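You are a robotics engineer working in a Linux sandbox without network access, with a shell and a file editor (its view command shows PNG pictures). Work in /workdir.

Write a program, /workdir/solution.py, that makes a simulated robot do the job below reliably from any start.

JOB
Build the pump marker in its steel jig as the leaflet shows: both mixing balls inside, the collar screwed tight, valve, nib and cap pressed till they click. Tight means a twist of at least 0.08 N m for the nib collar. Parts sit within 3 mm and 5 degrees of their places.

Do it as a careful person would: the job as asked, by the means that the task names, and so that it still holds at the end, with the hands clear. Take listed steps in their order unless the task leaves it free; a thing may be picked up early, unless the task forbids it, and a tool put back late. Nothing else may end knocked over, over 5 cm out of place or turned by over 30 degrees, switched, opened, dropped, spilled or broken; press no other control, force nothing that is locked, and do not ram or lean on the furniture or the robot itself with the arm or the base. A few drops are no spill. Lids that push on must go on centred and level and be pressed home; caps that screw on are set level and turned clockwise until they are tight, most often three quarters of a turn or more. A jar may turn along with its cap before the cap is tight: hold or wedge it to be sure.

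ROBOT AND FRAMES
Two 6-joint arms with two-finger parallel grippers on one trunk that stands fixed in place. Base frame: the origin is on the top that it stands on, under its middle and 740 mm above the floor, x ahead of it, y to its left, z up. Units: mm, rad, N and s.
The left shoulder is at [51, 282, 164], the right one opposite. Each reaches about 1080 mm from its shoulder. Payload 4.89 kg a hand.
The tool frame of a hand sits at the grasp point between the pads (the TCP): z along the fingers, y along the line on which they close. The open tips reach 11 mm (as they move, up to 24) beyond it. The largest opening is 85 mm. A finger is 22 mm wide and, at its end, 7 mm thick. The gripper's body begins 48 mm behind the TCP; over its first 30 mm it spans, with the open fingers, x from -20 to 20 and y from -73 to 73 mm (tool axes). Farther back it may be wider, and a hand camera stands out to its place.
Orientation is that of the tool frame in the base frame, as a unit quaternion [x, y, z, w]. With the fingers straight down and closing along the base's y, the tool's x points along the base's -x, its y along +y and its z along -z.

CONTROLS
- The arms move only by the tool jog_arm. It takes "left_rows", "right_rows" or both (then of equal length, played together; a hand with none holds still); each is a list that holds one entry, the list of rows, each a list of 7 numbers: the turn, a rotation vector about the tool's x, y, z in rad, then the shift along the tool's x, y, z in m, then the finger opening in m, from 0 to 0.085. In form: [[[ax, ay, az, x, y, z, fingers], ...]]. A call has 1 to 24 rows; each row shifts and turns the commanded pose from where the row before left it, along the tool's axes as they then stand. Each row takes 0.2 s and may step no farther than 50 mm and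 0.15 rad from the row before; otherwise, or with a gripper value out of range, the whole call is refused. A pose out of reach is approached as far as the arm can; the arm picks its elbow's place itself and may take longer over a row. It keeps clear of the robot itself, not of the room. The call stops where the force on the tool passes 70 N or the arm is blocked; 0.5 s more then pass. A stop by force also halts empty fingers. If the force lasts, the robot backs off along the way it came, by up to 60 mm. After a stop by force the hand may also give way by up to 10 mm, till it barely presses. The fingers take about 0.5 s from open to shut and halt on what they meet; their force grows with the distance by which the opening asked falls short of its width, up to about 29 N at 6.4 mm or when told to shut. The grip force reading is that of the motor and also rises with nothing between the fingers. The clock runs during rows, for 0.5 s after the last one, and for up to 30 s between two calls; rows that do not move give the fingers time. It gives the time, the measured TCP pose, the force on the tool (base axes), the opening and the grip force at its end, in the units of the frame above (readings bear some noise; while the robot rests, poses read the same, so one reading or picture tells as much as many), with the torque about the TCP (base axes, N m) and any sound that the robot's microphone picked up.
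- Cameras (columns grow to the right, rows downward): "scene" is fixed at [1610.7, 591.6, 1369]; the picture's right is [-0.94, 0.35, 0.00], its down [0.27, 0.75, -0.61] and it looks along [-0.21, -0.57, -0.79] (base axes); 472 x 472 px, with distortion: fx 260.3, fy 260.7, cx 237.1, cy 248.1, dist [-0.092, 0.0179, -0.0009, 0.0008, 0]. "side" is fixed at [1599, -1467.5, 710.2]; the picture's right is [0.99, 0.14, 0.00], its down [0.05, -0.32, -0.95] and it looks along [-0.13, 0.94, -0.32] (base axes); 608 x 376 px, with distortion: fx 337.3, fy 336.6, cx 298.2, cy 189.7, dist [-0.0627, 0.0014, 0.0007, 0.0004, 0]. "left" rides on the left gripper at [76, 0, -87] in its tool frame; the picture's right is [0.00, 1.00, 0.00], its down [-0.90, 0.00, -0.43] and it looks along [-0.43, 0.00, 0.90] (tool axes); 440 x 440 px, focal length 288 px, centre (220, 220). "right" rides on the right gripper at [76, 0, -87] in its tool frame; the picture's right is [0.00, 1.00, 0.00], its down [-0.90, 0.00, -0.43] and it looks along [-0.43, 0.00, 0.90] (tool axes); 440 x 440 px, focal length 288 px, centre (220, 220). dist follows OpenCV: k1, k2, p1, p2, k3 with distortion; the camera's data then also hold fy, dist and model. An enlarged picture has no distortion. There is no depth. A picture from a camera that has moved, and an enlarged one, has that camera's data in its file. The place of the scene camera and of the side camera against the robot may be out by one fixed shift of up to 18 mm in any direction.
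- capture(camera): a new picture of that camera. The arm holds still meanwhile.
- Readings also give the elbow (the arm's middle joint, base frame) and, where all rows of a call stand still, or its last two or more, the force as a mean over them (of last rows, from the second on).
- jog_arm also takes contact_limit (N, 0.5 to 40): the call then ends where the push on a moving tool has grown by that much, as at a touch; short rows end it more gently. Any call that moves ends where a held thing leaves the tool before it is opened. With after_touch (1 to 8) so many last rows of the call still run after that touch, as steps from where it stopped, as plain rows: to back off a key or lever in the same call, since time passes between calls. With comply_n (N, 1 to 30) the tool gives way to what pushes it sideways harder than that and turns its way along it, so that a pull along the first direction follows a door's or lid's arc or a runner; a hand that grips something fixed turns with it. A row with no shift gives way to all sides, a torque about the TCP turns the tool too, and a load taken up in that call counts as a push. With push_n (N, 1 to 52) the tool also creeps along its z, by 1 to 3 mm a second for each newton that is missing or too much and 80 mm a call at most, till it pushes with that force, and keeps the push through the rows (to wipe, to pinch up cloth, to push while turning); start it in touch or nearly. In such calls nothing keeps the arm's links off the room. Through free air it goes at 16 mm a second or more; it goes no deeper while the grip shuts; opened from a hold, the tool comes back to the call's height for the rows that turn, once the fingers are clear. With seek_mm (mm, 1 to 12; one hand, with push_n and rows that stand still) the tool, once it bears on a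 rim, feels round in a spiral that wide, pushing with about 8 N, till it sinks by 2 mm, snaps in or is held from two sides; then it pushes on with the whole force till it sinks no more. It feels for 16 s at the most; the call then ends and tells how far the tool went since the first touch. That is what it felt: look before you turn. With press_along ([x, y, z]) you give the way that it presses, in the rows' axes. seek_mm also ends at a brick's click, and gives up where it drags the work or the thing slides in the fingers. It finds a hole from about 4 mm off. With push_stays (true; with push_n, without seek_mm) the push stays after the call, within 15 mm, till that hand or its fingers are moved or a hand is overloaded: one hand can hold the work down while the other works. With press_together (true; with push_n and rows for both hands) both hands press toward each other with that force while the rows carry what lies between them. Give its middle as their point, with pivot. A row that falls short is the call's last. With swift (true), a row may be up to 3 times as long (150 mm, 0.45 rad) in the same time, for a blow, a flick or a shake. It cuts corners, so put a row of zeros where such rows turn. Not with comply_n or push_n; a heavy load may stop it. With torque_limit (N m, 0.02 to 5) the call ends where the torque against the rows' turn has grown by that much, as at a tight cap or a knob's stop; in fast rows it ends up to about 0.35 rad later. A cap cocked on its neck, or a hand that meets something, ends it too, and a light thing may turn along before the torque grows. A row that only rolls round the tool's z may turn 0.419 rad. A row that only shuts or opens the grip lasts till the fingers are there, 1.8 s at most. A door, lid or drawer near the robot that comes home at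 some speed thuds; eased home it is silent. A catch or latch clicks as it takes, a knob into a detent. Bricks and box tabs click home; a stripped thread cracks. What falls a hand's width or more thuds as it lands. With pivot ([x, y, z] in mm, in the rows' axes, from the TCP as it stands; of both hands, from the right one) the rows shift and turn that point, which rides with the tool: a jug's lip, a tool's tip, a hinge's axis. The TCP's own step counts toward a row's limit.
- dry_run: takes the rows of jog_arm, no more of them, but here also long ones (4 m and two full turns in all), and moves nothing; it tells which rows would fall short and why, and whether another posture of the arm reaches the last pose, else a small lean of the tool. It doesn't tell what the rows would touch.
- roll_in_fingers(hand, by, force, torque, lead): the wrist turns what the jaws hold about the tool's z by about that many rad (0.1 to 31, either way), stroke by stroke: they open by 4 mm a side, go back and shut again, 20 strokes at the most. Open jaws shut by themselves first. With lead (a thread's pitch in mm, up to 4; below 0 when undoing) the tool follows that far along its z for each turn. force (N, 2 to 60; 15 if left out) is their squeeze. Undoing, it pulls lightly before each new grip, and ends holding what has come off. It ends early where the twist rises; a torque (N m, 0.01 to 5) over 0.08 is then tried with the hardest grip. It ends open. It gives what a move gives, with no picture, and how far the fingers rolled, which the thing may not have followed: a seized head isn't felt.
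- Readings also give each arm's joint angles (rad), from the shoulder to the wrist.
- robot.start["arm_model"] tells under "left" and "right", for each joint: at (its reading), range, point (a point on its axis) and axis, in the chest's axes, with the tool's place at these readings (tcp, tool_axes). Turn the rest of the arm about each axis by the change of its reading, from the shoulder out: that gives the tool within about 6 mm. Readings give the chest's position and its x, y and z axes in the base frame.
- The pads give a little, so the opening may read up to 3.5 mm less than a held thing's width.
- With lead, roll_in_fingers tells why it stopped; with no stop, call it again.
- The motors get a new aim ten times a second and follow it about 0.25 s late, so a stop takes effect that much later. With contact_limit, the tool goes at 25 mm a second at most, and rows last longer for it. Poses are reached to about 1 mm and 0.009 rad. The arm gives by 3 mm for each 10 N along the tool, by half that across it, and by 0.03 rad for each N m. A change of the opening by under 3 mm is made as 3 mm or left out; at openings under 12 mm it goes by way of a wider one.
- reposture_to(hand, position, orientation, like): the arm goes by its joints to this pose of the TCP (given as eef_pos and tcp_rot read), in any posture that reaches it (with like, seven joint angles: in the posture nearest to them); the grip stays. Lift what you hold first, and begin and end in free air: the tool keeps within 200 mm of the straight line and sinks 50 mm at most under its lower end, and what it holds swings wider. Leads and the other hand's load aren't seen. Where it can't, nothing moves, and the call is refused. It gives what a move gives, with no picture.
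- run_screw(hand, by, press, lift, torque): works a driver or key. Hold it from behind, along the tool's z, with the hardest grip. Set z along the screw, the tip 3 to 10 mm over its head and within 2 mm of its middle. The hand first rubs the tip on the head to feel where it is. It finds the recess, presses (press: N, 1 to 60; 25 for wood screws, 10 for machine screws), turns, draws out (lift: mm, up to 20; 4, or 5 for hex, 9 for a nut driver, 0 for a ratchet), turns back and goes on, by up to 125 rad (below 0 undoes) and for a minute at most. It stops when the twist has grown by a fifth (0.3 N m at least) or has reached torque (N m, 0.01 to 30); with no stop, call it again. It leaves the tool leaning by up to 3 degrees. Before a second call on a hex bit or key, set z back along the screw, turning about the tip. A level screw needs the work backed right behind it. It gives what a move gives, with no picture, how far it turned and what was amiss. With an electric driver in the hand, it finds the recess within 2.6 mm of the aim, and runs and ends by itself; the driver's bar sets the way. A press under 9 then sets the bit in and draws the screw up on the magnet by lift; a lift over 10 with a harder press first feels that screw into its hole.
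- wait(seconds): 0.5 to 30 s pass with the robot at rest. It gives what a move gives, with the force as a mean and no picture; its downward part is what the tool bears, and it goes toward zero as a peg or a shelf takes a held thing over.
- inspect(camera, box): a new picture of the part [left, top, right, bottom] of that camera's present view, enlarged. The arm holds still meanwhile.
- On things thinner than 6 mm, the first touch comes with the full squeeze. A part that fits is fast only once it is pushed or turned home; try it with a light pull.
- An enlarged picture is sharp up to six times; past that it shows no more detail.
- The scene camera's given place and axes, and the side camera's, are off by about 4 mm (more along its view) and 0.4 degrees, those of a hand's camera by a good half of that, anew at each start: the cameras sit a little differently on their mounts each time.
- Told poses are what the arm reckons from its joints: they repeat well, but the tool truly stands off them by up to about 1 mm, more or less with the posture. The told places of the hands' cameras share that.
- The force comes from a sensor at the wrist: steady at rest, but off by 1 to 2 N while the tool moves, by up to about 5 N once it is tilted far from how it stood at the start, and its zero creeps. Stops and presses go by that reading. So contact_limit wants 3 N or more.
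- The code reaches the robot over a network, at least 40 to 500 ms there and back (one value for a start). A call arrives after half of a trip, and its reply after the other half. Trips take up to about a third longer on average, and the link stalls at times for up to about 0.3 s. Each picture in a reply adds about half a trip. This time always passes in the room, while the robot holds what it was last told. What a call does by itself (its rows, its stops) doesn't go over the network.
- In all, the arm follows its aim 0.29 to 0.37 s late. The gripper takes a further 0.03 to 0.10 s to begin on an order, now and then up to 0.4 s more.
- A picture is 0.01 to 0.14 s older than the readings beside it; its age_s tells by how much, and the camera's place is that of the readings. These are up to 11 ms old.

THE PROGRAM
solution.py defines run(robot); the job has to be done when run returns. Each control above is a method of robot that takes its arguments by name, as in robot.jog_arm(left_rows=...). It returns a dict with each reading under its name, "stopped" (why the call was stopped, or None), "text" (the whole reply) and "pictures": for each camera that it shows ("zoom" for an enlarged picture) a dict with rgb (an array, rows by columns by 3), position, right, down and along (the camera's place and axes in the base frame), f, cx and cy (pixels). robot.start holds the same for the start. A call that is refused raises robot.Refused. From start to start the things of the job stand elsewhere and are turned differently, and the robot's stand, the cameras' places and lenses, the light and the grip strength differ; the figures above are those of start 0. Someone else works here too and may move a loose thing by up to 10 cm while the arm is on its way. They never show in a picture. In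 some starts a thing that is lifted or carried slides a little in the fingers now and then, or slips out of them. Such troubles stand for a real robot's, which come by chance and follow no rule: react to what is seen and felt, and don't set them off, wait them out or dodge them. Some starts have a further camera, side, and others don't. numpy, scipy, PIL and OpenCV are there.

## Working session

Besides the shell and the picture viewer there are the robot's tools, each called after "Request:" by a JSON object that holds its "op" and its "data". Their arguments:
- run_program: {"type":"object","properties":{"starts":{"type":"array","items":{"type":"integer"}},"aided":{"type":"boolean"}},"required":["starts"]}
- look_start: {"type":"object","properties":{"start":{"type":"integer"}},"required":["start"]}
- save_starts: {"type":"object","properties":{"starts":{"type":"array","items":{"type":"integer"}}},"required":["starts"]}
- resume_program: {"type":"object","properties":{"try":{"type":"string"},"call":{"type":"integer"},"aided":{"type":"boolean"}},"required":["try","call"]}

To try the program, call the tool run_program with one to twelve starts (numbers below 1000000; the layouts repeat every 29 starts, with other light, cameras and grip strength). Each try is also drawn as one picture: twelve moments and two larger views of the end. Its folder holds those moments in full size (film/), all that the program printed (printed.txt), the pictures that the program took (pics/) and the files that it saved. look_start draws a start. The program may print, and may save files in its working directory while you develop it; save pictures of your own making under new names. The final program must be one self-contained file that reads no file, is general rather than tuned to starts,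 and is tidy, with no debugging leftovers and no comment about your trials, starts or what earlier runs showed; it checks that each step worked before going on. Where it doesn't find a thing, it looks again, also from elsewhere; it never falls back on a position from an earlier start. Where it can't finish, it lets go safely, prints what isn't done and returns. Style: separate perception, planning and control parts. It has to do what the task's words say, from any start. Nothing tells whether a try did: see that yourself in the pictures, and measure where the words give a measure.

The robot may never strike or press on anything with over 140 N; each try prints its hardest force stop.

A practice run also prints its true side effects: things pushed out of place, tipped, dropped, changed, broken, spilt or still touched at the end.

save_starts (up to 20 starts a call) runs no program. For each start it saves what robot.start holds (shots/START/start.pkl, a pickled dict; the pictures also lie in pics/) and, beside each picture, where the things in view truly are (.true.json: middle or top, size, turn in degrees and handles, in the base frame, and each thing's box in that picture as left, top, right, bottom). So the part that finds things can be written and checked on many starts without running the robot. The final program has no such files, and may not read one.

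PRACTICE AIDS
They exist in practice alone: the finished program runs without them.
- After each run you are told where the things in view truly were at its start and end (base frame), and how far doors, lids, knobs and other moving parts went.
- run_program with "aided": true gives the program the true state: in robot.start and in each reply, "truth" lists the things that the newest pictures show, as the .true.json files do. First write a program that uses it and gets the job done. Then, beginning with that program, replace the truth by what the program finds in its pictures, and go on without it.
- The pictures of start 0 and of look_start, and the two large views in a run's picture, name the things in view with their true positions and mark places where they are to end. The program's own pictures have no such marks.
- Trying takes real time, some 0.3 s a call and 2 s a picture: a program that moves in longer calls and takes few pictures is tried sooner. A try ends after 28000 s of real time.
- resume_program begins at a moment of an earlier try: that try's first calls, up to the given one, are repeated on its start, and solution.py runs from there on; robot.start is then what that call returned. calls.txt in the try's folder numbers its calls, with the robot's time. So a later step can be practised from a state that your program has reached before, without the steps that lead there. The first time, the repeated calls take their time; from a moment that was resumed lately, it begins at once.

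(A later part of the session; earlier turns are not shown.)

```bash
cd /workdir && cat src/60_job.py
```

```text
# ======================================================================================================
# The job
# ======================================================================================================

@dataclass(frozen=True)
class Step:
    """One part of the marker. Heights are those of its foot over the bench."""
    shape: Shape
    words: str
    entered: float      # under this it is guided by the part below
    rest: float         # here it comes to rest by itself
    home: float         # here it sits in the finished marker
    early: float        # it may be let go this far over its rest
    fixing: str = ""


STEPS = [Step(BARREL, "barrel in the jig", 20.0, 6.0, 6.0, 8.0),
         Step(BALL, "first ball in the barrel", 108.0, 101.0, 10.0, 6.0),
         Step(BALL, "second ball in the barrel", 108.0, 101.0, 20.0, 6.0),
         Step(VALVE, "valve pressed in", 103.2, 100.5, 92.8, 1.5, "press"),
         Step(COLLAR, "collar screwed tight", 101.5, 97.6, 91.5, 3.0, "screw"),
         Step(NIB, "nib pressed in", 130.0, 122.0, 120.8, 3.0, "press"),
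         Step(CAP, "cap pressed on", 125.0, 111.5, 110.5, 8.0, "press")]

ATTEMPTS = 9
HARDEST_PRESS = 55.0
THREAD_PITCH = 3.0
TIGHT_TWIST = 0.16


class Builder:
    """Puts the marker together, step by step."""

    def __init__(self, robot):
        self.robot, self.world = robot, World()
        self.arm = Arm(robot, self.world)
        self.scout = Scout(robot, self.arm, self.world)
        self.brought = None         # the step whose part was last known to be at the stack
        self.balls_let_in = 0

    def seat(self, step, foot):
        """The pose of the step's part on the stack's axis, with its foot at this height."""
        return self.world.stack[0].pose @ shift(z=foot + (step.shape.length - JIG.length) / 2)

    def goal(self, step):
        return Goal(self.seat(step, step.rest), step.early)

    def height(self, point):
        return point[2] - self.world.stack[0].foot[2]

    def off_axis(self, point):
        return float(np.linalg.norm((point - self.world.stack[0].position)[:2]))

    def take(self, part, grasp):
        """Closes in on a part, looking on the way whether it is still there, and lifts it."""
        relative = inverse(part.pose) @ grasp.pose
        LOG("  take", part.shape.name, grasp.pose[:3, 3], grasp.pose[:3, 2], grasp.pose[:3, 0], grasp.width, grasp.opening)  #DEV
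        try:
            self.arm.grip(grasp.opening)
            self.arm.go(grasp.pose @ shift(z=-APPROACH))
            self.scout.track(part)
            for back in (25, 0, 0):
                target = part.pose @ relative @ shift(z=-back)
                if self.arm.move([target], step=5, feel=5):
                    if apart(self.arm.pose, part.pose @ relative)[0] > 3:
                        raise Trouble(f"the hand met something on its way to the {part.shape.name}")
                    self.arm.move([self.arm.aim @ shift(z=-1.5)])
                    self.scout.track(part)
                    break
                if self.scout.track(part) < 1.5 and back == 0:
                    break
            self.arm.grasp(part, grasp)
        except Trouble:
            self.world.failed_grasps.append(grasp.pose)
            self.arm.withdraw()
            self.world.forget(part)
            raise
        self.arm.move([raised(self.arm.aim, 60)], step=15)

    def lay_down(self, release):
        LOG("  lay", release.pose[:3, 3], release.pose[:3, 2])  #DEV
        self.arm.go(raised(release.pose, 30))
        self.arm.move([raised(release.pose, -2)], step=2, feel=4)
        self.world.things.append(self.arm.let_go(release.opening))
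        self.brought = None

    def fetch(self, step):
        """Gets the step's part into the hand so that it can be put on the stack; lays it down anew if need be."""
        if self.arm.load is not None:
            return
        self.brought = None
        for _ in range(4):
            part = self.scout.locate(step.shape)
            self.scout.look_round(part)
            grasp = plan_grasp(self.world, part, [self.goal(step)])
            if grasp is not None:
                return self.take(part, grasp)
            regrasp = None if step.shape is BALL else plan_regrasp(self.world, part, [self.goal(step)])
            if regrasp is None:
                self.world.forget(part)
                break
            self.take(part, regrasp[0])
            load, width = self.arm.load, self.arm.load_width
            self.lay_down(plan_release(self.world, load.shape, load.pose, width, [regrasp[1]])
                          or plan_set_down(self.world, load, width))
        raise Trouble(f"the {step.shape.name} lies where the fingers can't take it")

    def hover(self, step, gap, arrived=True):
        """How to leave the held part on the stack, and the pose from which to do it, `gap` over the stack."""
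        load, width = self.arm.load, self.arm.load_width

        def extra_cost(pose):
            return 4 * apart(self.arm.aim, pose)[1] if arrived else blindness(self.world, pose, load, width)

        release = plan_release(self.world, load.shape, load.pose, width, [self.goal(step)], extra_cost=extra_cost)
        if release is None:
            raise Trouble(f"the {load.shape.name} sits badly in the fingers")
        foot = Thing(load.shape, release.pose @ load.pose).foot[2]
        return release, raised(release.pose, self.world.stack_top() + gap - foot)

    def line_up(self, step):
        """Brings the held part right over the stack, first from high enough for a part that has slid down."""
        self.arm.go(self.hover(step, 40, arrived=False)[1])
        close = False
        for _ in range(6):
            self.scout.measure_load()
            part = self.arm.carried()
            LOG("   line", (part.foot - self.world.stack[0].position)[:2], part.foot[2], np.degrees(part.axis[:2]), TRUTH(self, part))  #DEV
            if close and self.off_axis(part.foot) < 0.9 and (step.shape is BALL or angle_between(part.axis, UP) < 0.025):
                return
            if part.foot[2] < self.world.stack_top() + 2:
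                self.arm.move([raised(self.arm.aim, self.world.stack_top() + 6 - part.foot[2])], step=10)
            close = not self.arm.move([self.hover(step, 6)[1]], step=10, feel=6)
            if not close:
                self.arm.move([raised(self.arm.aim, 25)], step=10)
        if not close:
            raise Trouble(f"the {step.shape.name} keeps meeting something over the stack")

    def insert(self, step):
        """Lowers the held part till it rests; gives the opening that lets it go, or None if it met a rim."""
        release, over = self.hover(step, 3)
        self.arm.move([over], step=2, feel=4)
        touched = self.arm.move([raised(release.pose, 0 if step.shape is BALL else -2)], step=1.5, feel=4)
        LOG("   down", touched, self.arm.carried().foot - self.world.stack[0].position * [1, 1, 0], self.arm.force, TRUTH(self, self.arm.carried()))  #DEV
        if touched and (step.shape is VALVE or self.height(self.arm.carried().foot) > step.entered):
            self.arm.push(3)
            self.arm.relax()
            LOG("   pushed", self.arm.carried().foot[2], self.arm.force)  #DEV
            if self.height(self.arm.carried().foot) > step.entered:
                self.arm.move([raised(release.pose, -2)], step=1.5, feel=4)
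                LOG("   down again", self.arm.carried().foot[2], self.arm.force)  #DEV
        if self.height(self.arm.carried().foot) <= step.entered:
            return release.opening
        self.arm.move([raised(over, 10)], step=5)
        return None

    def place(self, step):
        """Leaves the held part on the stack; gives it as it was left."""
        self.brought = step
        for _ in range(3):
            self.scout.watch_stack()
            self.line_up(step)
            opening = self.insert(step)
            if opening is not None:
                self.arm.heard = ""
                return self.arm.let_go(opening)
        raise Trouble(f"the {step.shape.name} does not go into its place")

    def stand_over(self, height, opening):
        """Brings the fingers, straight down and this far open, to a height over the stack."""
        pose = upright_pose(self.world, self.world.stack[0].position * [1, 1, 0] + UP * height, opening)
        if pose is None:
            raise Trouble("there is no room for the hand over the jig")
        self.arm.go(pose)
        self.arm.grip(opening)

    def inspect_top(self, step, foot, highest):
        """Tells whether the step's part sits straight on the stack, its foot at most so high; only then it counts to it."""
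        for known in [thing for thing in self.world.things if thing.shape is step.shape]:
            self.world.forget(known)
        expected = Thing(step.shape, self.seat(step, foot))
        self.world.things.append(expected)
        self.stand_over(expected.top[2] + 38, 45)
        self.world.forget(expected)
        part = self.scout.measure_top(expected)
        if part is None or self.height(part.foot) < step.home - 3:
            return False
        LOG("  top", step.shape.name, part.foot - self.world.stack[0].position * [1, 1, 0], np.degrees(part.axis[:2]), part.score, TRUTH(self, part))  #DEV
        self.world.things.append(part)
        if self.off_axis(part.position) < 3 and angle_between(part.axis, UP) < 0.12 and self.height(part.foot) <= highest:
            self.world.stack.append(part)
        return part in self.world.stack

    def press(self, step):
        """Presses the stack's top part with the shut fingertips till it clicks."""
        arm, part = self.arm, self.world.stack[-1]
        arm.grip(0)
        above, zero = arm.aim, arm.force[2]
        onto = frame(above[:3, :3], part.top + UP * tip_depth(0))
        arm.move([raised(onto, 5)], step=5, feel=4)
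        if not arm.move([raised(onto, step.home - self.height(part.foot) - 5)], step=1.5, feel=4):
            arm.move([above])
            raise Trouble(f"the fingertips did not meet the {step.shape.name}")
        while "snap" not in arm.heard and arm.force[2] - zero < HARDEST_PRESS and apart(arm.aim, onto)[0] < 45:
            arm.push(1.5)
            LOG("    press", arm.pose[2, 3] - tip_depth(0), arm.force[2] - zero)  #DEV
        arm.push(1.5)
        foot = self.height(arm.pose[:3, 3]) - tip_depth(0) - step.shape.length
        LOG("  pressed", foot, step.home, arm.heard, arm.force[2] - zero)  #DEV
        arm.move([above], step=10)
        if foot > step.home + (2.5 if "snap" in arm.heard else 0.7):
            raise Trouble(f"the {step.shape.name} did not click home")

    def screw(self, step):
        """Screws the stack's top part on by its neck and tries the twist."""
        arm, part = self.arm, self.world.stack[-1]
        low, _, radius = part.shape.holds[-1]
        above = arm.aim
        round_it = frame(above[:3, :3], part.foot + UP * (low + 5 + tip_depth(2 * radius)))
        if arm.move([frame(above[:3, :3], round_it[:3, 3] + 28 * UP), round_it], step=5, feel=5):
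            raise Trouble(f"the fingers did not get round the {step.shape.name}")
        turned, tight = 0.0, False
        while not tight and turned < 25:
            rolled, resisted = arm.roll(6.0, THREAD_PITCH, 0.12)
            turned += max(rolled, 1.0)
            LOG("   rolled", rolled, resisted, arm.pose[:3, 3], arm.force, arm.torque)  #DEV
            if resisted:
                arm.grip(0)
                tight = arm.twist(TIGHT_TWIST)
                arm.relax()
                arm.grip(2 * radius + 12)
        arm.grip(45)
        arm.move([raised(arm.aim, 45)], step=10)
        if not (self.inspect_top(step, step.home, step.home + 2.5) and tight):
            raise Trouble(f"the {step.shape.name} is not screwed tight")

    def drop_ball(self, step):
        """Lets a ball into the barrel. It must be heard to land or be seen inside, or else lie nowhere on the bench."""
        needed = sum(earlier.shape is BALL for earlier in STEPS[:STEPS.index(step) + 1])
        if self.brought is step and self.arm.load is None and self.scout.balls_inside() >= needed:
            return
        try:
            self.fetch(step)
        except Missing:
            if max(self.balls_let_in, self.scout.balls_inside()) >= needed:
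                return
            raise
        self.place(step)
        self.balls_let_in += 1
        LOG("  ball", self.arm.heard, self.scout.balls_inside())  #DEV
        if "thud" not in self.arm.heard and self.scout.balls_inside() < needed:
            raise Trouble("the ball is not to be seen in the barrel")

    def mount(self, step):
        """Sets a part on the stack, unless it already sits there, and fixes it."""
        sits = False
        if self.brought is step and self.arm.load is None:
            self.scout.watch_stack()
            sits = self.inspect_top(step, step.rest, step.entered)
        if not sits:
            self.fetch(step)
            foot = self.height(self.place(step).foot)
            if not self.inspect_top(step, min(foot, step.rest + 1), step.entered):
                raise Trouble(f"the {step.shape.name} does not sit straight on the stack")
        if step.fixing:
            getattr(self, step.fixing)(step)
        self.world.stack[-1].pose = self.seat(step, step.home)

    def free_hand(self):
        """Puts down what the hand holds and gets clear of the things."""
        if self.arm.load is not None:
            with contextlib.suppress(Trouble):
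                self.lay_down(plan_set_down(self.world, self.arm.load, self.arm.load_width))
        self.arm.withdraw()

    def persist(self, action, *arguments):
        """Tries an action again and again till it works; a vain search of the whole bench counts threefold."""
        attempts = 0
        while True:
            try:
                return action(*arguments)
            except Trouble as trouble:
                LOG("TROUBLE", str(trouble), TRUTH(self))  #DEV
                self.free_hand()
                attempts += 3 if isinstance(trouble, Missing) else 1
                if attempts >= ATTEMPTS:
                    raise

    def build(self, steps):
        """Does the steps in their order, and takes each one that is done off the list."""
        self.persist(self.scout.begin, [step.shape for step in steps])
        while steps:
            LOG("STEP", steps[0].words, self.arm.reply["time"], NOW())  #DEV
            self.persist(self.drop_ball if steps[0].shape is BALL else self.mount, steps[0])
            if steps[0].shape is BALL:
                self.scout.wanted.remove(BALL)
            steps.pop(0)


def run(robot):
    builder, steps = Builder(robot), list(STEPS)
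    try:
        builder.build(steps)
    except (Trouble, robot.Refused) as trouble:
        print(f"Stopped, because {trouble}. Not done: {', '.join(step.words for step in steps)}.")
    else:
        print("The marker is built.")
    builder.free_hand()
    LOG("END", builder.arm.reply["time"], NOW())  #DEV
```

```bash
cd /workdir && cat src/00_base.py src/10_shapes.py
```

```text
"""Builds the pump marker in its steel jig.

The left hand does the work; its camera finds every part by fitting a model of the part's edges to
enlarged pictures. Lengths are in mm, angles in rad; a pose is a 4 x 4 matrix in the base frame.

The file has six parts: geometry, models of the things, perception, planning, control, and the job itself.
"""
import collections
import contextlib
import copy
import functools
import itertools
import math
from dataclasses import dataclass, replace

import cv2
import numpy as np
from scipy import ndimage
from scipy.spatial.transform import Rotation


# ======================================================================================================
# Geometry
# ======================================================================================================

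UP = np.array([0.0, 0.0, 1.0])


def unit(v):
    v = np.asarray(v, float)
    return v / np.maximum(np.linalg.norm(v, axis=-1, keepdims=True), 1e-12)


def turn(vector):
    return cv2.Rodrigues(np.asarray(vector, float))[0]


def turn_vector(rotation):
    return Rotation.from_matrix(rotation[:3, :3]).as_rotvec()


def frame(rotation=np.eye(3), position=(0.0, 0.0, 0.0)):
    pose = np.eye(4)
    pose[:3, :3], pose[:3, 3] = rotation, position
    return pose


def shift(x=0.0, y=0.0, z=0.0):
    return frame(position=(x, y, z))


def spin(angle):
    return frame(turn(UP * angle))


def inverse(pose):
    return np.linalg.inv(pose)


def carry(pose, points):
    return np.asarray(points, float) @ pose[:3, :3].T + pose[:3, 3]


def heading(angle):
    return np.array([math.cos(angle), math.sin(angle), 0.0])


def bearing(vector):
    return math.atan2(vector[1], vector[0])


def angle_between(a, b):
    return math.acos(float(np.clip(unit(a) @ unit(b), -1, 1)))


def wrap(angle, period=2 * math.pi):
    return (angle + period / 2) % period - period / 2


def tipped(tilt, towards):
    """The rotation that tips the z axis by `tilt` towards the given compass angle."""
    return turn(UP * towards) @ turn([0, tilt, 0])


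def aligning(a, b):
    """The smallest rotation that takes direction a to direction b."""
    axis = np.cross(a, b)
    return turn(unit(axis) * angle_between(a, b)) if np.linalg.norm(axis) > 1e-9 else np.eye(3)


def nudged(pose, twist):
    """The pose moved in its own axes by twist = (x, y, z, turn about x, y, z)."""
    return pose @ frame(turn(twist[3:6]), twist[:3])


def between(a, b, share):
    """The pose that lies this share of the straight way from a to b."""
    return frame(a[:3, :3] @ turn(share * turn_vector(inverse(a) @ b)), a[:3, 3] + share * (b[:3, 3] - a[:3, 3]))


def apart(a, b):
    """The distance and the angle between two poses."""
    return float(np.linalg.norm(a[:3, 3] - b[:3, 3])), float(np.linalg.norm(turn_vector(inverse(a) @ b)))


def raised(pose, height):
    return shift(z=height) @ pose


def downward(position, yaw=0.0):
    """The pose of the tool with its fingers straight down."""
    return frame(turn(UP * yaw) @ np.diag([-1.0, 1.0, -1.0]), position)


def box_distance(points, low, high):
    """Signed distance of points from a box that is aligned with the axes."""
    beyond = np.maximum(np.asarray(low) - points, points - np.asarray(high))
    return np.linalg.norm(np.maximum(beyond, 0), axis=-1) + np.minimum(beyond.max(axis=-1), 0)


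def box_points(low, high, gap):
    axes = [np.linspace(a, b, 2 + int((b - a) / gap)) for a, b in zip(low, high)]
    grid = np.stack(np.meshgrid(*axes, indexing="ij"), axis=-1)
    shell = np.ones(grid.shape[:3], bool)
    shell[1:-1, 1:-1, 1:-1] = False
    return grid[shell]


# ======================================================================================================
# Models of the things
# ======================================================================================================

class Lathe:
    """A round or six-sided solid about z. Its profile (r, z) runs outwards, up, and back inwards.

    Each point of the profile makes a rim, save the `plain` ones; `smooth` ones show only against the background.
    """

    CELL = 0.1
    RIM = 3.0

    def __init__(self, profile, six_sided=False, plain=(), smooth=()):
        self.profile = np.array(profile, float)
        self.six_sided, self.smooth = six_sided, smooth
        self.rims = [point for i, point in enumerate(self.profile) if point[0] > 0 and i not in plain + smooth]
        self.low = self.profile[:, 1].min() - self.RIM
        size = (self.profile.max(axis=0) + self.RIM - [0, self.low]) / self.CELL
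        solid = np.zeros((int(size[1]) + 1, int(size[0]) + 1), np.uint8)
        cv2.fillPoly(solid, [np.round((self.profile - [0, self.low]) / self.CELL).astype(np.int32)], 1)
        self.depth = (ndimage.distance_transform_edt(solid) * self.CELL).astype(np.float32)

    def radius_of(self, points):
        x, y = np.abs(points[..., 0]), np.abs(points[..., 1])
        return np.maximum(x, 0.5 * x + 0.8660254 * y) if self.six_sided else np.hypot(x, y)

    def contains(self, points):
        rows = np.clip((points[..., 2] - self.low) / self.CELL + 0.5, 0, self.depth.shape[0] - 1).astype(int)
        columns = np.minimum(self.radius_of(points) / self.CELL + 0.5, self.depth.shape[1] - 1).astype(int)
        return self.depth[rows, columns] > 2.5 * self.CELL

    def corners(self, r, z, count=24):
        if self.six_sided:
            count, r = 6, r / 0.8660254
        angles = (np.arange(count) + 0.5) * 2 * math.pi / count
        return np.c_[r * np.cos(angles), r * np.sin(angles), np.full(count, z)]

    def ring(self, r, z, gap):
        """Points and tangents round the solid at one point of its profile."""
        if self.six_sided:
            ends = self.corners(r, z)
            return join(line_samples(a, b, gap) for a, b in zip(ends, np.roll(ends, -1, axis=0)))
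        points = self.corners(r, z, max(8, int(2 * math.pi * r / gap)))
        return points, np.c_[-points[:, 1], points[:, 0], np.zeros(len(points))] / r

    def flanks(self, eye, gap):
        """Points and tangents of the other edges: a hexagon's corners, or where a round wall turns away."""
        lines = []
        for i in self.smooth:
            points, tangents = self.ring(*self.profile[i], gap)
            out, up = ((eye - points) * unit(points * [1, 1, 0])).sum(axis=1), eye[2] - points[:, 2]
            (r0, z0), (r1, z1) = np.diff(self.profile[i - 1:i + 2], axis=0)
            turning = (z0 * out - r0 * up) * (z1 * out - r1 * up) < 0
            lines.append((points[turning], tangents[turning]))
        for (r0, z0), (r1, z1) in zip(self.profile[:-1], self.profile[1:]):
            if math.hypot(r1 - r0, z1 - z0) < 0.7 * gap or z0 == z1 or max(r0, r1) <= 0:
                continue
            if self.six_sided:
                lines += [line_samples(a, b, gap) for a, b in zip(self.corners(r0, z0), self.corners(r1, z1))]
            elif z1 > z0:
                cosine = (r0 + (r1 - r0) * (eye[2] - z0) / (z1 - z0)) / max(math.hypot(eye[0], eye[1]), 1e-6)
                for side in (-1, 1) if abs(cosine) < 1 else ():
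                    out = heading(bearing(eye) + side * math.acos(cosine))
                    lines.append(line_samples(out * r0 + UP * z0, out * r1 + UP * z1, gap))
        return lines


def line_samples(a, b, gap):
    count = max(1, int(np.linalg.norm(b - a) / gap))
    return a + np.outer((np.arange(count) + 0.5) / count, b - a), np.tile(unit(b - a), (count, 1))


def join(pieces):
    return tuple(np.concatenate(column) for column in zip(*pieces))


class Shape:
    """A thing made of lathes. Its frame is at its middle, with z up as it sits in the finished marker.

    `bands` give its outside coarsely, from the foot upwards, as (from z, to z, radius, paint). `holds` are the
    walls that the fingers may take, as (from z, to z, radius). `rests` are the tilts in degrees at which it can
    lie or stand by itself, `leans` those at which it may be propped against something.
    """

    def __init__(self, name, lathes, bands, holds=(), rests=(0,), leans=()):
        self.name, self.bands, self.holds = name, bands, holds
        self.rests, self.leans = list(np.radians(rests)), list(np.radians(leans))
        self.length = max(lathe.profile[:, 1].max() for lathe in lathes)
        self.radius = max(lathe.profile[:, 0].max() / (0.8660254 if lathe.six_sided else 1) for lathe in lathes)
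        self.reach = math.hypot(self.length / 2, self.radius)
        self.lathes = lathes
        self.six_sided = any(lathe.six_sided for lathe in lathes)
        self.foot = UP * self.length / 2
        self._rims = {}
        steps = np.cumsum(np.minimum(0.4 * 1.15 ** np.arange(120), 2.0))
        self._steps = steps[steps < 2 * self.reach].astype(np.float32)
        self.band_corners = [(np.vstack([lathes[0 if i == 0 else -1].corners(radius, z, 16) for z in (low, high)])
                              - self.foot, paint) for i, (low, high, radius, paint) in enumerate(bands)]
        self.coarse_skin = self.skin(6.0)[0]

    def contains(self, points):
        return np.any([lathe.contains(points + self.foot) for lathe in self.lathes], axis=0)

    def distance(self, points):
        """Signed distance of points from the bands."""
        z = points[..., 2] + self.length / 2
        nearest = np.inf
        for i, (low, high, radius, _) in enumerate(self.bands):
            out = self.lathes[0 if i == 0 else -1].radius_of(points) - radius
            up = np.maximum(low - z, z - high)
            nearest = np.minimum(nearest, np.hypot(np.maximum(out, 0), np.maximum(up, 0))
                                 + np.minimum(np.maximum(out, up), 0))
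        return nearest

    def skin(self, gap=4.0):
        """Points on the outside of the bands, with the index of each point's band."""
        return join((ring, np.full(len(ring), i))
                    for i, (low, high, radius, _) in enumerate(self.bands)
                    for z in np.linspace(low, high, 2 + int((high - low) / gap))
                    for ring in [self.lathes[0 if i == 0 else -1].ring(radius, z, gap)[0] - self.foot])

    def hides(self, points, eye):
        """Which of the points the thing itself hides from the eye (both in the thing's frame)."""
        rays = points[:, None] + unit(eye - points)[:, None] * self._steps[None, :, None]
        return self.contains(rays).any(axis=1)

    def edges(self, eye, gap):
        """Points and tangents of the edges that the eye sees, about `gap` apart."""
        gap = 1.25 ** round(math.log(gap, 1.25))
        if gap not in self._rims:
            self._rims[gap] = join(lathe.ring(r, z, gap) for lathe in self.lathes for r, z in lathe.rims)
        points, tangents = join([self._rims[gap]] + [line for lathe in self.lathes
                                                     for line in lathe.flanks(eye + self.foot, gap)])
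        points = points - self.foot
        seen = ~self.hides(points, eye)
        return points[seen], tangents[seen]


class Sphere(Shape):
    def __init__(self, name, radius):
        angles = np.linspace(0, math.pi, 25)
        super().__init__(name, [Lathe(np.c_[radius * np.sin(angles), radius * (1 - np.cos(angles))])],
                         [(0, 2 * radius, radius, "steel")], holds=[(radius - 0.3, radius + 0.3, radius)])
        self.reach = radius
        self.band_corners = [(self.skin(3.0)[0], "steel")]

    def distance(self, points):
        return np.linalg.norm(points, axis=-1) - self.radius

    def skin(self, gap=4.0):
        points = unit(box_points([-self.radius] * 3, [self.radius] * 3, gap)) * self.radius
        return np.vstack([points, -UP * self.radius]), np.zeros(len(points) + 1, int)

    def edges(self, eye, gap):
        points, tangents = self.lathes[0].ring(self.radius, 0.0, gap)
        facing = aligning(UP, unit(eye))
        return points @ facing.T, tangents @ facing.T


class Outline:
    """A flat thing that is known by the border of one face."""

    def __init__(self, name, corners):
        self.name = name
        self.corners = np.array(corners, float)
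        self.reach = float(np.linalg.norm(self.corners, axis=1).max())

    def edges(self, eye, gap):
        return join(line_samples(a, b, gap) for a, b in zip(self.corners, np.roll(self.corners, -1, axis=0)))


JIG = Shape("jig", [Lathe([(0, 0), (45, 0), (45, 29), (44, 30), (16.85, 30), (14.85, 28), (14.85, 6), (0, 6)],
                          six_sided=True)], [(0, 30, 45, "steel")])
BARREL = Shape("barrel", [
    Lathe([(0, 0), (13.4, 0), (14.45, 1), (14.45, 25.6), (0, 25.6)], six_sided=True, plain=(1,)),
    Lathe([(0, 25), (14.15, 25), (14.15, 25.6), (14.15, 39.8), (14.15, 42), (14.15, 45.6), (14.15, 76.1), (14.15, 85),
           (12.2, 85), (12.2, 99), (10.1, 99), (9.4, 98), (9.4, 25.3), (0, 25.3)], plain=(1, 8, 11, 12))],
    [(0, 25.6, 14.45, "black"), (25.6, 39.8, 14.15, "white"), (39.8, 47, 14.15, "pink"), (47, 76.1, 14.15, "black"),
     (76.1, 85, 14.15, "white"), (85, 99, 12.5, "white")], holds=[(26.5, 85, 14.15)], rests=(0, 90), leans=(65,))
BALL = Sphere("ball", 6.0)
VALVE = Shape("valve", [Lathe([(0, 0), (7.9, 0), (9.05, 1.4), (9.05, 12.2), (12.1, 12.2), (12.1, 14.3), (7.45, 14.3),
                               (7.45, 22.4), (6.1, 22.4), (6.1, 16.5), (2, 16.5), (2, 21), (0, 21)], plain=(2, 9, 10))],
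              [(0, 12.2, 9.05, "blue"), (12.2, 14.3, 12.1, "blue"), (14.3, 22.4, 7.45, "blue")],
              holds=[(1.4, 12.2, 9.05), (12.2, 14.3, 12.1), (14.3, 22.4, 7.45)], rests=(0, 74, 118, 180))
COLLAR = Shape("collar", [Lathe([(13.7, 0), (15.5, 0), (15.85, 0.5), (15.85, 16.7), (15.85, 19.2), (11.35, 19.2),
                                 (11.35, 45), (9.2, 45), (8.3, 44), (8.3, 16.5), (13, 16.5), (13, 1), (13.7, 0)],
                                plain=(2, 8, 9, 10, 11, 12))],
               [(0, 19.2, 15.85, "black"), (19.2, 45, 11.35, "black")],
               holds=[(0.5, 19.2, 15.85), (19.2, 45, 11.35)], rests=(0, 100, 180))
NIB = Shape("nib", [Lathe([(0, 0), (7, 0), (8, 0.9), (8, 27.2), (7.3, 29.7), (5.3, 31.4), (2.4, 32), (0, 32)],
                          smooth=(3, 4, 5, 6))],
            [(0, 28, 8, "white"), (28, 32, 7.3, "white")], holds=[(1, 27, 8)], rests=(0, 90))
CAP = Shape("cap", [Lathe([(13, 0), (15.4, 0), (15.4, 47.2), (14.6, 48), (0, 48), (0, 46), (11.6, 46), (11.6, 1.4),
                           (13, 0)], plain=(6, 8))], [(0, 48, 15.4, "pink")], holds=[(0, 47, 15.4)], rests=(0, 90, 180))

BOARD_TOP = 8.0
BOARD = Outline("board", [(x, y, BOARD_TOP) for x, y in ((-75, -100), (75, -100), (75, 100), (-75, 100))])
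RING = Shape("ring", [Lathe([(0, 0), (5, 0), (5, 7), (0, 7)])], [(0, 7, 5, "black")])
RING_PLACES = [(44.0, -65.0, BOARD_TOP + 3.5), (44.0, -22.5, BOARD_TOP + 3.5)]
LEAFLET_LEAN = 0.5
LEAFLET_HEIGHT, LEAFLET_DEPTH = 265.0, 193.0
LEAFLET = Outline("leaflet", [(-z * math.tan(LEAFLET_LEAN), y, z) for y, z in
                              ((-210, 0), (210, 0), (210, LEAFLET_HEIGHT), (-210, LEAFLET_HEIGHT))])


# The hand, in the tool's frame.
CAMERA_MOUNT = frame(turn([0, -0.445, 0]) @ turn(UP * math.pi / 2), (76.0, 0.0, -87.0))
PAD_HALF_WIDTH, PAD_LENGTH = 11.0, 37.5


def tip_depth(opening):
    """How far the fingertips reach beyond the TCP."""
    return 24 - 57.15 + math.sqrt(57.15 ** 2 - (opening / 2 - 6.2) ** 2)


def finger_boxes(opening):
    tip, half = tip_depth(opening), opening / 2
    one = [((-PAD_HALF_WIDTH, half, tip - PAD_LENGTH), (PAD_HALF_WIDTH, half + 7, tip)),
           ((-7.5, half + 7, tip - PAD_LENGTH), (7.5, half + 14, tip - 7)),
           ((-15, half, tip - 50), (15, half + 21, tip - PAD_LENGTH)),
           ((-18, max(half - 8, min(half, 9)), -48), (18, min(half + 43, 75), tip - 45))]
    return one + [((low[0], -high[1], low[2]), (high[0], -low[1], high[2])) for low, high in one]


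BODY_BOXES = [((-20, -73, -103), (20, 73, -48)), ((-38, -38, -160), (38, 38, -100)),
              ((-56, -22, -125), (-30, 22, -84)), ((60, -15, -120), (100, 15, -84)), ((37, -6, -130), (75, 6, -105))]
WRIST_BOX = ((-55, -55, -300), (55, 55, -150))
OTHER_HAND = Outline("right hand", [(0, 0, -300), (100, 75, 0)])


@dataclass(eq=False)
class Thing:
    shape: object
    pose: np.ndarray
    score: float = 0.0

    @property
    def position(self):
        return self.pose[:3, 3]

    @property
    def axis(self):
        return self.pose[:3, 2]

    @property
    def foot(self):
        return carry(self.pose, -self.shape.foot)

    @property
    def top(self):
        return carry(self.pose, self.shape.foot)

    def distance(self, points):
        """Signed distance of points (base frame) from the thing."""
        local = carry(inverse(self.pose), points)
        if self.shape is BOARD:
            return box_distance(local, BOARD.corners[0] - 30 * UP, BOARD.corners[2])
        if self.shape is OTHER_HAND:
            return np.min([box_distance(local, *box) for box in finger_boxes(85) + BODY_BOXES + [WRIST_BOX]], axis=0)
        if self.shape is LEAFLET:
            face = local @ [math.cos(LEAFLET_LEAN), 0, math.sin(LEAFLET_LEAN)]
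            back = (local + [LEAFLET_DEPTH, 0, 0]) @ [-0.985, 0, 0.175]
            section = np.maximum.reduce([face, back, local[..., 2] - LEAFLET_HEIGHT])
            return box_distance(np.stack([section, local[..., 1]], axis=-1), (-np.inf, -211), (0, 211))
        return self.shape.distance(local)
```

```bash
cd /workdir && cat src/40_arm.py src/45_grasp.py src/47_regrasp.py src/48_looks.py
```

```text
# ======================================================================================================
# Planning
# ======================================================================================================

ARM_ORIGIN = np.array([60.0, 420.0, 163.8])
UPPER_ARM, FOREARM, WRIST_ASIDE, WRIST_LINK, WRIST_TO_TCP = 425.0, 392.0, 134.0, 100.0, 242.2
JOINT_RANGES = np.array([(-2.967, 2.967), (-1.658, 1.955), (0.035, 2.862), (-1.152, 4.765), (-2.967, 2.967),
                         (-3.054, 3.054)])
ARM_GAP = 5.0


def joints_for(pose):
    """The left arm's joint angles for a pose of its tool, or None where it is out of easy reach."""
    x, z = pose[:3, 0], pose[:3, 2]
    wrist = pose[:3, 3] - WRIST_TO_TCP * z - ARM_ORIGIN
    span = math.hypot(wrist[0], wrist[1])
    if span < 1.5 * WRIST_ASIDE:
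        return None
    swing = bearing(wrist) + math.asin(WRIST_ASIDE / span)
    out, side = heading(swing), heading(swing + math.pi / 2)
    link = unit(np.cross(z, side))
    ahead, above = (wrist - WRIST_LINK * link) @ out, (wrist - WRIST_LINK * link)[2]
    cosine = (ahead ** 2 + above ** 2 - UPPER_ARM ** 2 - FOREARM ** 2) / (2 * UPPER_ARM * FOREARM)
    if abs(cosine) > 0.96 or abs(z @ side) > 0.95:
        return None
    elbow = math.acos(cosine)
    shoulder = math.atan2(ahead, above) - math.atan2(FOREARM * math.sin(elbow), UPPER_ARM + FOREARM * cosine)
    joints = np.array([-swing, shoulder, elbow, shoulder + elbow + math.atan2(link[2], link @ out),
                       math.pi / 2 + math.asin(z @ side), math.atan2(np.cross(link, x) @ z, -link @ x)])
    return joints if np.all((joints > JOINT_RANGES[:, 0] + 0.1) & (joints < JOINT_RANGES[:, 1] - 0.1)) else None


def posture(joints):
    """The tool's pose at these joint angles, and balls (centres, radii) that cover the arm."""
    out, side = heading(-joints[0]), heading(math.pi / 2 - joints[0])
    bend, pitch = joints[1] + joints[2], joints[3] - joints[1] - joints[2]
    elbow = ARM_ORIGIN + UPPER_ARM * (math.sin(joints[1]) * out + math.cos(joints[1]) * UP)
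    first = elbow + FOREARM * (math.sin(bend) * out + math.cos(bend) * UP)
    link = math.cos(pitch) * out + math.sin(pitch) * UP
    z = math.sin(joints[4]) * np.cross(side, link) - math.cos(joints[4]) * side
    x = turn(-z * joints[5]) @ -link
    second = first - WRIST_ASIDE * side
    wrist = second + WRIST_LINK * link
    limbs = [(ARM_ORIGIN - 138 * side, elbow - 138 * side, 46, 18), (elbow, first, 42, 14), (first, second, 44, 5),
             (second - 20 * link, wrist, 44, 5), (wrist - 20 * z, wrist + 90 * z, 44, 5)]
    centres, radii = join((np.linspace(a, b, count), np.full(count, radius)) for a, b, radius, count in limbs)
    return frame(np.column_stack([x, np.cross(z, x), z]), wrist + WRIST_TO_TCP * z), centres, radii


@functools.lru_cache(maxsize=None)
def hand_points(opening):
    """Points on the hand (tool frame), each with the room that it wants beyond that of the fingertips."""
    fingers = [(box_points(low, high, 3.0 if high[2] > 0 else 6.0)) for low, high in finger_boxes(opening)]
    body = [box_points(low, high, 12.0) for low, high in BODY_BOXES]
    points = np.concatenate(fingers + body)
    return points, np.clip(0.1 * (tip_depth(opening) - 10 - points[:, 2]), 0, 8)


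class World:
    """What is known of the things on the bench. The stack is the jig with the parts that sit on it."""

    NEAR = 40.0
    RACK_FROM_BOARD = np.array([-125.0, 355.0, 260.0])

    def __init__(self):
        self.things = []
        self.stack = []
        self.failed_grasps = []

    def one(self, shape):
        return next((thing for thing in self.things if thing.shape is shape), None)

    def loose(self, shape):
        return [thing for thing in self.things if thing.shape is shape and thing not in self.stack]

    def forget(self, thing):
        self.things = [kept for kept in self.things if kept is not thing]
        self.stack = [kept for kept in self.stack if kept is not thing]

    def solids(self, but=None):
        return [thing for thing in self.things if isinstance(thing.shape, Shape) and thing is not but]

    def stack_top(self):
        return max(thing.top[2] for thing in self.stack)

    def move_stack(self, jig_pose):
        change = jig_pose @ inverse(self.stack[0].pose)
        for thing in self.stack:
            thing.pose = change @ thing.pose

    def failures_near(self, pose):
        """The extra cost of a grasp that is like others that have failed."""
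        return sum(2.0 for failed in self.failed_grasps if apart(failed, pose)[0] < 15 and apart(failed, pose)[1] < 0.3)

    def without(self, thing):
        other = copy.copy(self)
        other.forget(thing)
        return other

    def distance(self, points, ignore=()):
        """How far each point is from the bench and the things on it (at most NEAR)."""
        nearest = np.minimum(points[..., 2], self.NEAR)
        for thing in self.things:
            if thing not in ignore:
                near = np.abs(points - thing.position).max(axis=-1) < thing.shape.reach + self.NEAR
                if near.any():
                    nearest[near] = np.minimum(nearest[near], thing.distance(points[near]))
        return nearest

    def arm_room(self, joints):
        """How far the arm's links stay from the bench, the things and the rack of prints on the left."""
        _, centres, radii = posture(joints)
        nearest = centres[:, 2]
        for thing in self.things:
            nearest = np.minimum(nearest, thing.distance(centres))
        if self.one(BOARD) is not None:
            x, y, z = (centres - self.one(BOARD).position - self.RACK_FROM_BOARD).T
            nearest = np.minimum(nearest, np.maximum(np.maximum((np.abs(x) - y) / math.sqrt(2), -y), -z))
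        return float((nearest - radii).min())

    def room(self, pose, opening, ignore=(), load=None):
        """The least gap round the hand and its load (points in the tool's frame); negative if out of reach."""
        joints = joints_for(pose)
        if joints is None or self.arm_room(joints) < ARM_GAP:
            return -1.0
        points, wanted = hand_points(round(opening))
        gap = (self.distance(carry(pose, points), ignore) - wanted).min()
        return float(gap if load is None else min(gap, self.distance(carry(pose, load), ignore).min()))


def sweep(start, goal):
    """Poses from start to goal, evenly through the joint angles."""
    first, last = joints_for(start), joints_for(goal)
    if first is None or last is None:
        return None
    count = 1 + int(max(np.abs(last - first).max() / 0.11, apart(start, goal)[0] / 35))
    return [posture(first + (last - first) * k / count)[0] for k in range(1, count)] + [goal]


def straight(start, goal, step=15.0):
    distance, angle = apart(start, goal)
    count = 1 + int(max(distance / step, angle / 0.1))
    return [between(start, goal, k / count) for k in range(1, count + 1)]


def plan_route(world, start, goal, opening, load=None):
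    """Poses that lead from start to goal, over the things where they are in the way; None if there are none."""
    def room(poses):
        return min(world.room(pose, opening, load=load) for pose in poses)

    def over(pose, level):
        return raised(pose, max(level - pose[2, 3], 0))

    middle = downward((520, 120, 330))
    for wanted in (25.0, 8.0):
        for level, by_middle in [(level, by) for by in (False, True) for level in (0, 90, 150, 210, 270, 340)]:
            leave, arrive = over(start, level), over(goal, level)
            stops = [leave, middle, arrive] if by_middle else [leave, arrive]
            legs = [sweep(a, b) for a, b in zip(stops[:-1], stops[1:])]
            if any(leg is None for leg in legs):
                continue
            across = [pose for leg in legs for pose in leg]
            ends = room([start]), room([goal])
            allowed = [min(wanted, ends[0] - 0.5 + 0.15 * apart(start, pose)[0], ends[1] - 0.5 + 0.15 * apart(goal, pose)[0])
                       for pose in across]
            if (all(room([pose]) >= least for pose, least in zip(across, allowed))
                    and room(straight(start, leave)) >= min(ends[0] - 0.5, 3) and room(straight(arrive, goal)) >= min(ends[1] - 0.5, 3)):
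                return [leave] + across + [goal]
    return None


def viewpoint(point, distance, yaw, slant):
    """A tool pose whose camera sees the point, clear of the fingers, from `slant` off the vertical."""
    inner = min(slant, 0.3)
    pose = downward((0, 0, 0), yaw) @ frame(turn([0, inner - slant, 0]))
    eye = CAMERA_MOUNT[:3, 3] + distance * np.array([-math.sin(inner), 0, math.cos(inner)])
    return shift(*(point - carry(pose, eye))) @ pose


PARKED = downward((411.0, -321.0, 470.0), 1.4)


def watching(point):
    """Where the right hand stays to watch the point between its open fingers; its upper arm stays well back."""
    way = point - PARKED[:3, 3]
    eye_height = point[2] + (math.hypot(way[0], way[1]) + CAMERA_MOUNT[0, 3]) / math.tan(0.82)
    return downward((*PARKED[:2, 3], max(eye_height + CAMERA_MOUNT[2, 3], 280.0)), bearing(way))


LEAST_GAP = 1.0
LEAST_PLAY = 7.0
APPROACH = 90.0


@dataclass
class Goal:
    """Where a part is to come to rest, and from how far above that it may be let go."""
    pose: np.ndarray
    early: float = 0.0


@dataclass
class Move:
    """A pose of the tool at which it takes or leaves a part, and how far the fingers are open there."""
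    pose: np.ndarray
    opening: float
    width: float
    cost: float = 0.0


@functools.lru_cache(maxsize=None)
def grips_at(shape, slant):
    """Ways to hold a shape with the fingers closing along its y axis and pointing `slant` off its -z axis.

    Gives the tool's axes in the shape's frame and, for each of its holds, the width, the places of the TCP and
    what each costs: the longer and the farther inside the pads the line of contact is, the less.
    """
    along = np.array([-math.sin(slant), 0, -math.cos(slant)])
    axes = np.column_stack([np.cross([0, 1, 0], along), [0, 1, 0], along])
    step = max(1.0, shape.length / 24)
    tips = np.stack(np.meshgrid(np.arange(-16, 10, 1.0), [0.0], np.arange(-8, shape.length + 10, step)), -1).reshape(-1, 3)

    def inside(points, pad_tips):
        local = (points[None] - pad_tips[:, None]) @ axes
        return np.minimum(np.minimum(-local[..., 2], PAD_LENGTH + local[..., 2]), PAD_HALF_WIDTH - np.abs(local[..., 0]))

    grips = []
    for low, high, radius in shape.holds:
        heights = np.arange(low + 0.25, high, 0.5)
        depth = inside(np.outer(heights, UP), tips)
        tips_here, depth = tips[depth.max(axis=1) > 2.2], depth[depth.max(axis=1) > 2.2]
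        places = tips_here - shape.foot - along * tip_depth(2 * radius)
        skin = (shape.skin(10.0)[0][None] - places[:, None]) @ axes
        good = np.min([box_distance(skin, *box).min(axis=1) for box in BODY_BOXES[:1] + finger_boxes(2 * radius)[3::4]], axis=0) > 4
        for bottom, top, wider, _ in shape.bands:
            if wider > radius + 0.1:
                half = math.sqrt(wider ** 2 - radius ** 2) + (6 if shape.six_sided else 0)
                good &= inside(box_points((-half, 0, bottom), (half, 0, top), 1.5), tips_here).max(axis=1) < -0.8
        touching = depth > 0.7
        middle = touching @ heights / touching.sum(axis=1)
        off_centre = np.abs((np.outer(middle, UP) - tips_here) @ axes[:, 0])
        costs = (-0.12 * np.minimum(0.5 * touching.sum(axis=1), 16) - 0.5 * np.minimum(depth.max(axis=1), 5)
                 + 0.01 * np.abs(middle - shape.length / 2) + 0.03 * off_centre)
        grips.append((2 * radius, places[good], costs[good]))
    return axes, grips


@functools.lru_cache(maxsize=None)
def fingertip_points(width):
    """A few points on the fingertips (tool frame), both shut on this width and opened just enough to let go."""
    points = []
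    for opening in (width, width + LEAST_PLAY):
        tip = tip_depth(opening)
        points += [(x, side * (opening / 2 + out), tip - back) for side in (-1, 1) for out in (0, 7)
                   for x, back in ((-11, 0), (-5.5, 0), (0, 0), (5.5, 0), (11, 0), (-11, 7), (11, 7))]
    return np.array(points)


def fingertip_gaps(world, axes, places, width, ignore=()):
    """The gap round the fingertips for many places of the TCP at once."""
    return world.distance(places[:, None] + fingertip_points(width) @ axes.T, ignore).min(axis=1)


def awkwardness(world, pose):
    """What a pose of the tool costs for its tilt and the arm's posture; None where the arm can't take it."""
    joints = joints_for(pose)
    if joints is None or world.arm_room(joints) < ARM_GAP:
        return None
    return (0.8 * angle_between(pose[:3, 2], -UP) ** 2 + 6 * pose[2, 1] ** 2 + 1.5 * math.cos(joints[4]) ** 2
            + 0.1 * abs(joints[5]) + 0.5 * max(-pose[2, 0], 0))


def widest_opening(world, poses, width, ignore=()):
    """The widest useful opening that leaves room at all of these poses, or None."""
    def room(opening):
        return min(world.room(pose, opening, ignore) for pose in poses)

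    least = room(width + LEAST_PLAY)
    if least < LEAST_GAP:
        return None
    return next((width + play for play in (18, 12) if room(width + play) >= min(least, 4) - 0.2), width + LEAST_PLAY)


def plan_release(world, shape, held, width, goals, ignore=(), extra_cost=lambda pose: 0.0):
    """The handiest Move that leaves a held part (its pose in the tool's frame) at one of the goals, or None."""
    spins = np.arange(6) * math.pi / 3 if shape.six_sided else np.arange(24) * math.pi / 12 - bearing(inverse(held)[:3, 1])
    options = [(cost + extra_cost(pose), pose, goal.early)
               for goal in goals for angle in spins for pose in [goal.pose @ spin(angle) @ inverse(held)]
               if pose[2, 2] < 0.2 for cost in [awkwardness(world, pose)] if cost is not None]
    for cost, pose, early in sorted(options, key=lambda option: option[0])[:8]:
        for height in np.arange(0, early + 0.1, 1.0):
            at = raised(pose, height)
            if world.room(at, width, ignore) >= LEAST_GAP:
                ways = [at, raised(at, 15), raised(at, 45), at @ shift(z=-20), at @ shift(z=-50)]
                opening = widest_opening(world, ways, width, ignore)
                if opening is not None:
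                    return Move(at, opening, width, cost)
    return None


def grasps_across(world, part, goals):
    """Yields (cost, kind, tool pose, width) for the best few grasps by the part's walls from each direction."""
    shape, others = part.shape, [part]
    uppermost = bearing(part.pose[2, :3]) if abs(part.axis[2]) < 0.99 else 0.0
    for slant in np.radians(np.arange(0, 181, 15)):
        axes, grips = grips_at(shape, slant)
        for width, places, costs in grips:
            late = np.full(len(places), np.inf)
            for goal, angle in [(goal, angle) for goal in goals for angle in (0, math.pi)]:
                end = goal.pose @ spin(angle)
                if (end[:3, :3] @ axes)[2, 2] < 0.1:
                    for height in np.linspace(goal.early, 0, 4):
                        gaps = fingertip_gaps(world, end[:3, :3] @ axes, carry(raised(end, height), places), width, others)
                        cost = 0.3 * height + 0.8 * angle_between((end[:3, :3] @ axes)[:, 2], -UP) ** 2
                        late = np.where(gaps >= LEAST_GAP + 0.3, np.minimum(late, cost + 0.3 * np.maximum(3 - gaps, 0)), late)
            places, costs = places[np.isfinite(late)], (costs + late)[np.isfinite(late)]
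            for angle in uppermost + np.arange(24) * math.pi / 12 if len(places) else ():
                start = part.pose @ spin(angle)
                turned = start[:3, :3] @ axes
                if turned[2, 2] > -0.45 or abs(turned[2, 1]) > 0.55:
                    continue
                gaps = fingertip_gaps(world, turned, carry(start, places), width, others)
                total = np.where(gaps >= LEAST_GAP + 0.3, costs + 0.4 * np.maximum(2.5 - gaps, 0), np.inf)
                for k in [k for k in np.argsort(total)[:3] if np.isfinite(total[k])]:
                    for camera_under in (False, True):
                        pose = frame(turned, carry(start, places[k])) @ spin(math.pi * camera_under)
                        extra = awkwardness(world, pose)
                        if extra is not None:
                            view = 0.8 * math.sin(slant) * camera_under
                            yield total[k] + extra + view, (slant, camera_under, width), pose, width


def grasps_lengthwise(world, part):
    """Yields (cost, kind, tool pose, width) for grasps of a short, lying part by its two ends."""
    shape = part.shape
    if shape is BALL or shape.length > 60 or abs(part.axis[2]) > 0.55:
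        return
    down = unit(np.cross(part.axis, np.cross(part.axis, UP)))
    for lean, side, depth, aside in itertools.product((0, -0.3, 0.3), (1, -1), (5.5, 4, 2.5), (0, -3, 3, -6, 6)):
        along, across = turn(part.axis * lean) @ down, side * part.axis
        pose = frame(np.column_stack([np.cross(across, along), across, along]), part.position)
        pose = pose @ shift(aside, 0, depth - tip_depth(shape.length))
        extra = awkwardness(world, pose)
        if extra is not None:
            yield extra + 0.2 * abs(aside) - 0.4 * depth, (lean, side), pose, shape.length


def plan_grasp(world, part, goals, lengthwise=False):
    """The best Move that takes the part so that it can be left at one of the goals, or None."""
    options = grasps_lengthwise(world, part) if lengthwise else grasps_across(world, part, goals)
    found, tried = [], collections.Counter()
    for cost, kind, pose, width in sorted(((cost + world.failures_near(pose), kind, pose, width)
                                           for cost, kind, pose, width in options), key=lambda option: option[0]):
        if len(found) >= 20 or any(cost > move.cost for move in found):
            break
        if tried[kind] >= 4 or world.room(pose, width, [part]) < LEAST_GAP:
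            continue
        ways = [pose @ shift(z=-back) for back in (0, 8, 20, 40, 65, APPROACH)]
        opening = widest_opening(world, ways, width)
        if opening is None or min(world.room(raised(pose, up), width, [part]) for up in (10, 30, 60)) < LEAST_GAP:
            continue
        release = plan_release(world, part.shape, inverse(pose) @ part.pose, width, goals, [part])
        tried[kind] += 1
        if release is not None:
            aside = world.room(raised(pose, 5), width + LEAST_PLAY, [part])
            leaving = release.cost - 0.8 * angle_between(release.pose[:3, 2], -UP) ** 2
            found.append(Move(pose, opening, width, cost + leaving + 0.3 * max(6 - aside, 0)))
    return min(found, key=lambda move: move.cost, default=None)


def free_spots(world):
    """Two level places on or round the board, the roomier first."""
    board = world.one(BOARD)
    x, y = np.meshgrid(np.arange(-60, 106, 15.0), np.arange(-240, 181, 15.0))
    spots = np.c_[x.ravel(), y.ravel(), np.zeros(x.size)] + board.position
    spots[:, 2] = ground_level(board, spots)
    room = 1.3 * np.abs(box_distance(carry(inverse(board.pose), spots)[:, :2], BOARD.corners[0, :2], BOARD.corners[2, :2]))
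    for thing in world.things:
        if thing is not board:
            tall = thing.shape is LEAFLET or thing.position[2] > 45
            room = np.minimum(room, thing.distance(spots + 10 * UP) * (0.55 if tall else 1))
    room = np.minimum(room, 85) - 0.06 * np.linalg.norm(spots - board.position - [20, -20, 0], axis=1)
    first, *others = spots[np.argsort(-room)]
    return first, next(spot for spot in others if np.linalg.norm(spot - first) > 60)


def rests_at(shape, spot, tilts):
    """Goals that put a shape down at this spot at these tilts, pointing in various directions."""
    return [Goal(frame(rotation, spot - UP * (shape.skin(1.5)[0] @ rotation.T)[:, 2].min()), 2.0)
            for tilt in tilts for towards in np.radians([0, -90, 180, 90, -45, -135, 45, 135])
            for rotation in [tipped(tilt, towards)]]


def plan_regrasp(world, part, goals):
    """A grasp and a place to lay the part down, from where it can best be taken to the goals; None if there is none."""
    shape, without_it = part.shape, world.without(part)
    lying = [tilt for tilt in shape.rests if math.sin(tilt) > 0.5]
    spots = free_spots(without_it)
    handy = (rest for spot in spots for rest in rests_at(shape, spot, lying[:1])
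             if plan_grasp(without_it, Thing(shape, rest.pose), goals) is not None)
    for rest in itertools.chain(handy, rests_at(shape, spots[0], lying[::-1])):
        grasp = plan_grasp(world, part, [rest]) or plan_grasp(world, part, [rest], lengthwise=True)
        if grasp is not None:
            return grasp, rest
    return None


def plan_set_down(world, load, width):
    """A Move that puts a held part down somewhere free: as it can rest, or else as it hangs with the fingers down."""
    spots = free_spots(world)
    for spot, early in itertools.product(spots, (2.0, 12.0)):
        goals = [replace(goal, early=early) for goal in rests_at(load.shape, spot, load.shape.rests)]
        release = plan_release(world, load.shape, load.pose, width, goals)
        if release is not None:
            return release
    lowest = max(carry(load.pose, load.shape.coarse_skin)[:, 2].max(), tip_depth(width) + 3)
    return Move(downward(spots[0] + UP * lowest), width + 12, width)


def close_views(world, thing, slants):
    """Poses of the tool from which the camera sees a thing closely, one for each slant if there is room.

    Slants count from the vertical, along the thing's axis, one way or the other by their sign.
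    """
    ahead = bearing(thing.axis) if abs(thing.axis[2]) < 0.95 else math.pi / 2
    poses = []
    for slant in slants:
        options = []
        for yaw, farther in itertools.product(np.arange(-11, 13) * math.pi / 12, (0, 90)):
            pose = viewpoint(thing.position, 230 + thing.shape.reach + farther, yaw, abs(slant))
            cost = awkwardness(world, pose)
            if cost is not None:
                aside = abs(wrap(yaw - ahead - math.pi * (slant < 0))) if slant else 0.0
                options.append((0.3 * cost + aside + farther / 150, pose))
        for _, pose in sorted(options, key=lambda option: option[0]):
            line = np.linspace(thing.position, carry(pose, CAMERA_MOUNT[:3, 3]), 40)[3:]
            if world.distance(line, world.stack if thing in world.stack else [thing]).min() > 4 and world.room(pose, 85) > 15:
                poses.append(pose)
                break
    return poses


def blindness(world, pose, load, width):
    """What a pose of the tool costs because the two cameras then make out the foot of its load badly."""
    near, far = (carry(hand, CAMERA_MOUNT[:3, 3]) for hand in (pose, world.one(OTHER_HAND).pose))
    part = Thing(load.shape, pose @ load.pose)
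    skin = carry(part.pose, part.shape.coarse_skin)
    low = skin[skin[:, 2] < part.foot[2] + 12]
    limbs = posture(joints_for(pose))[1:]
    hidden = [hand_hides(pose, width, far - gap * UP, points) | limbs_hide(*limbs, far - gap * UP, points)
              for points, gap in itertools.product((low, low - 25 * UP), (25, 55))]
    return 4 * np.mean(hidden) + 2 * max(abs(unit(near - part.foot) @ unit(far - part.foot)) - 0.6, 0)


def upright_pose(world, tips, opening):
    """A pose of the tool with its fingers straight down and their tips at this point."""
    for yaw in (-0.7, 0.0, -1.4, 0.7):
        pose = downward(tips + UP * tip_depth(opening), yaw)
        if world.room(pose, opening, world.stack) > 10:
            return pose
    return None


HALVES = [(0, 10, 230, 240), (210, 10, 440, 240)]
SURVEY_ROUNDS = [
    [(downward((x, y, 350)), HALVES) for x, y in ((430, 230), (600, 230), (600, -20), (430, -20))]
    + [(downward((480, -30, 380), 0.05 - math.pi), [None])],
    [(downward((430, y, 400), yaw), HALVES) for yaw, y in ((-1.57, -20), (-1.57, 230), (1.57, 230))],
    [(viewpoint(np.array([x, y, 0.0]), 480, yaw, slant), HALVES) for x, y, yaw, slant in (
        (560, 500, 1.7, 0.6), (300, 450, 2.2, 0.65), (330, 100, 2.8, 0.5), (330, -200, -2.2, 0.5), (600, -300, -1.4, 0.6))],
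]
```

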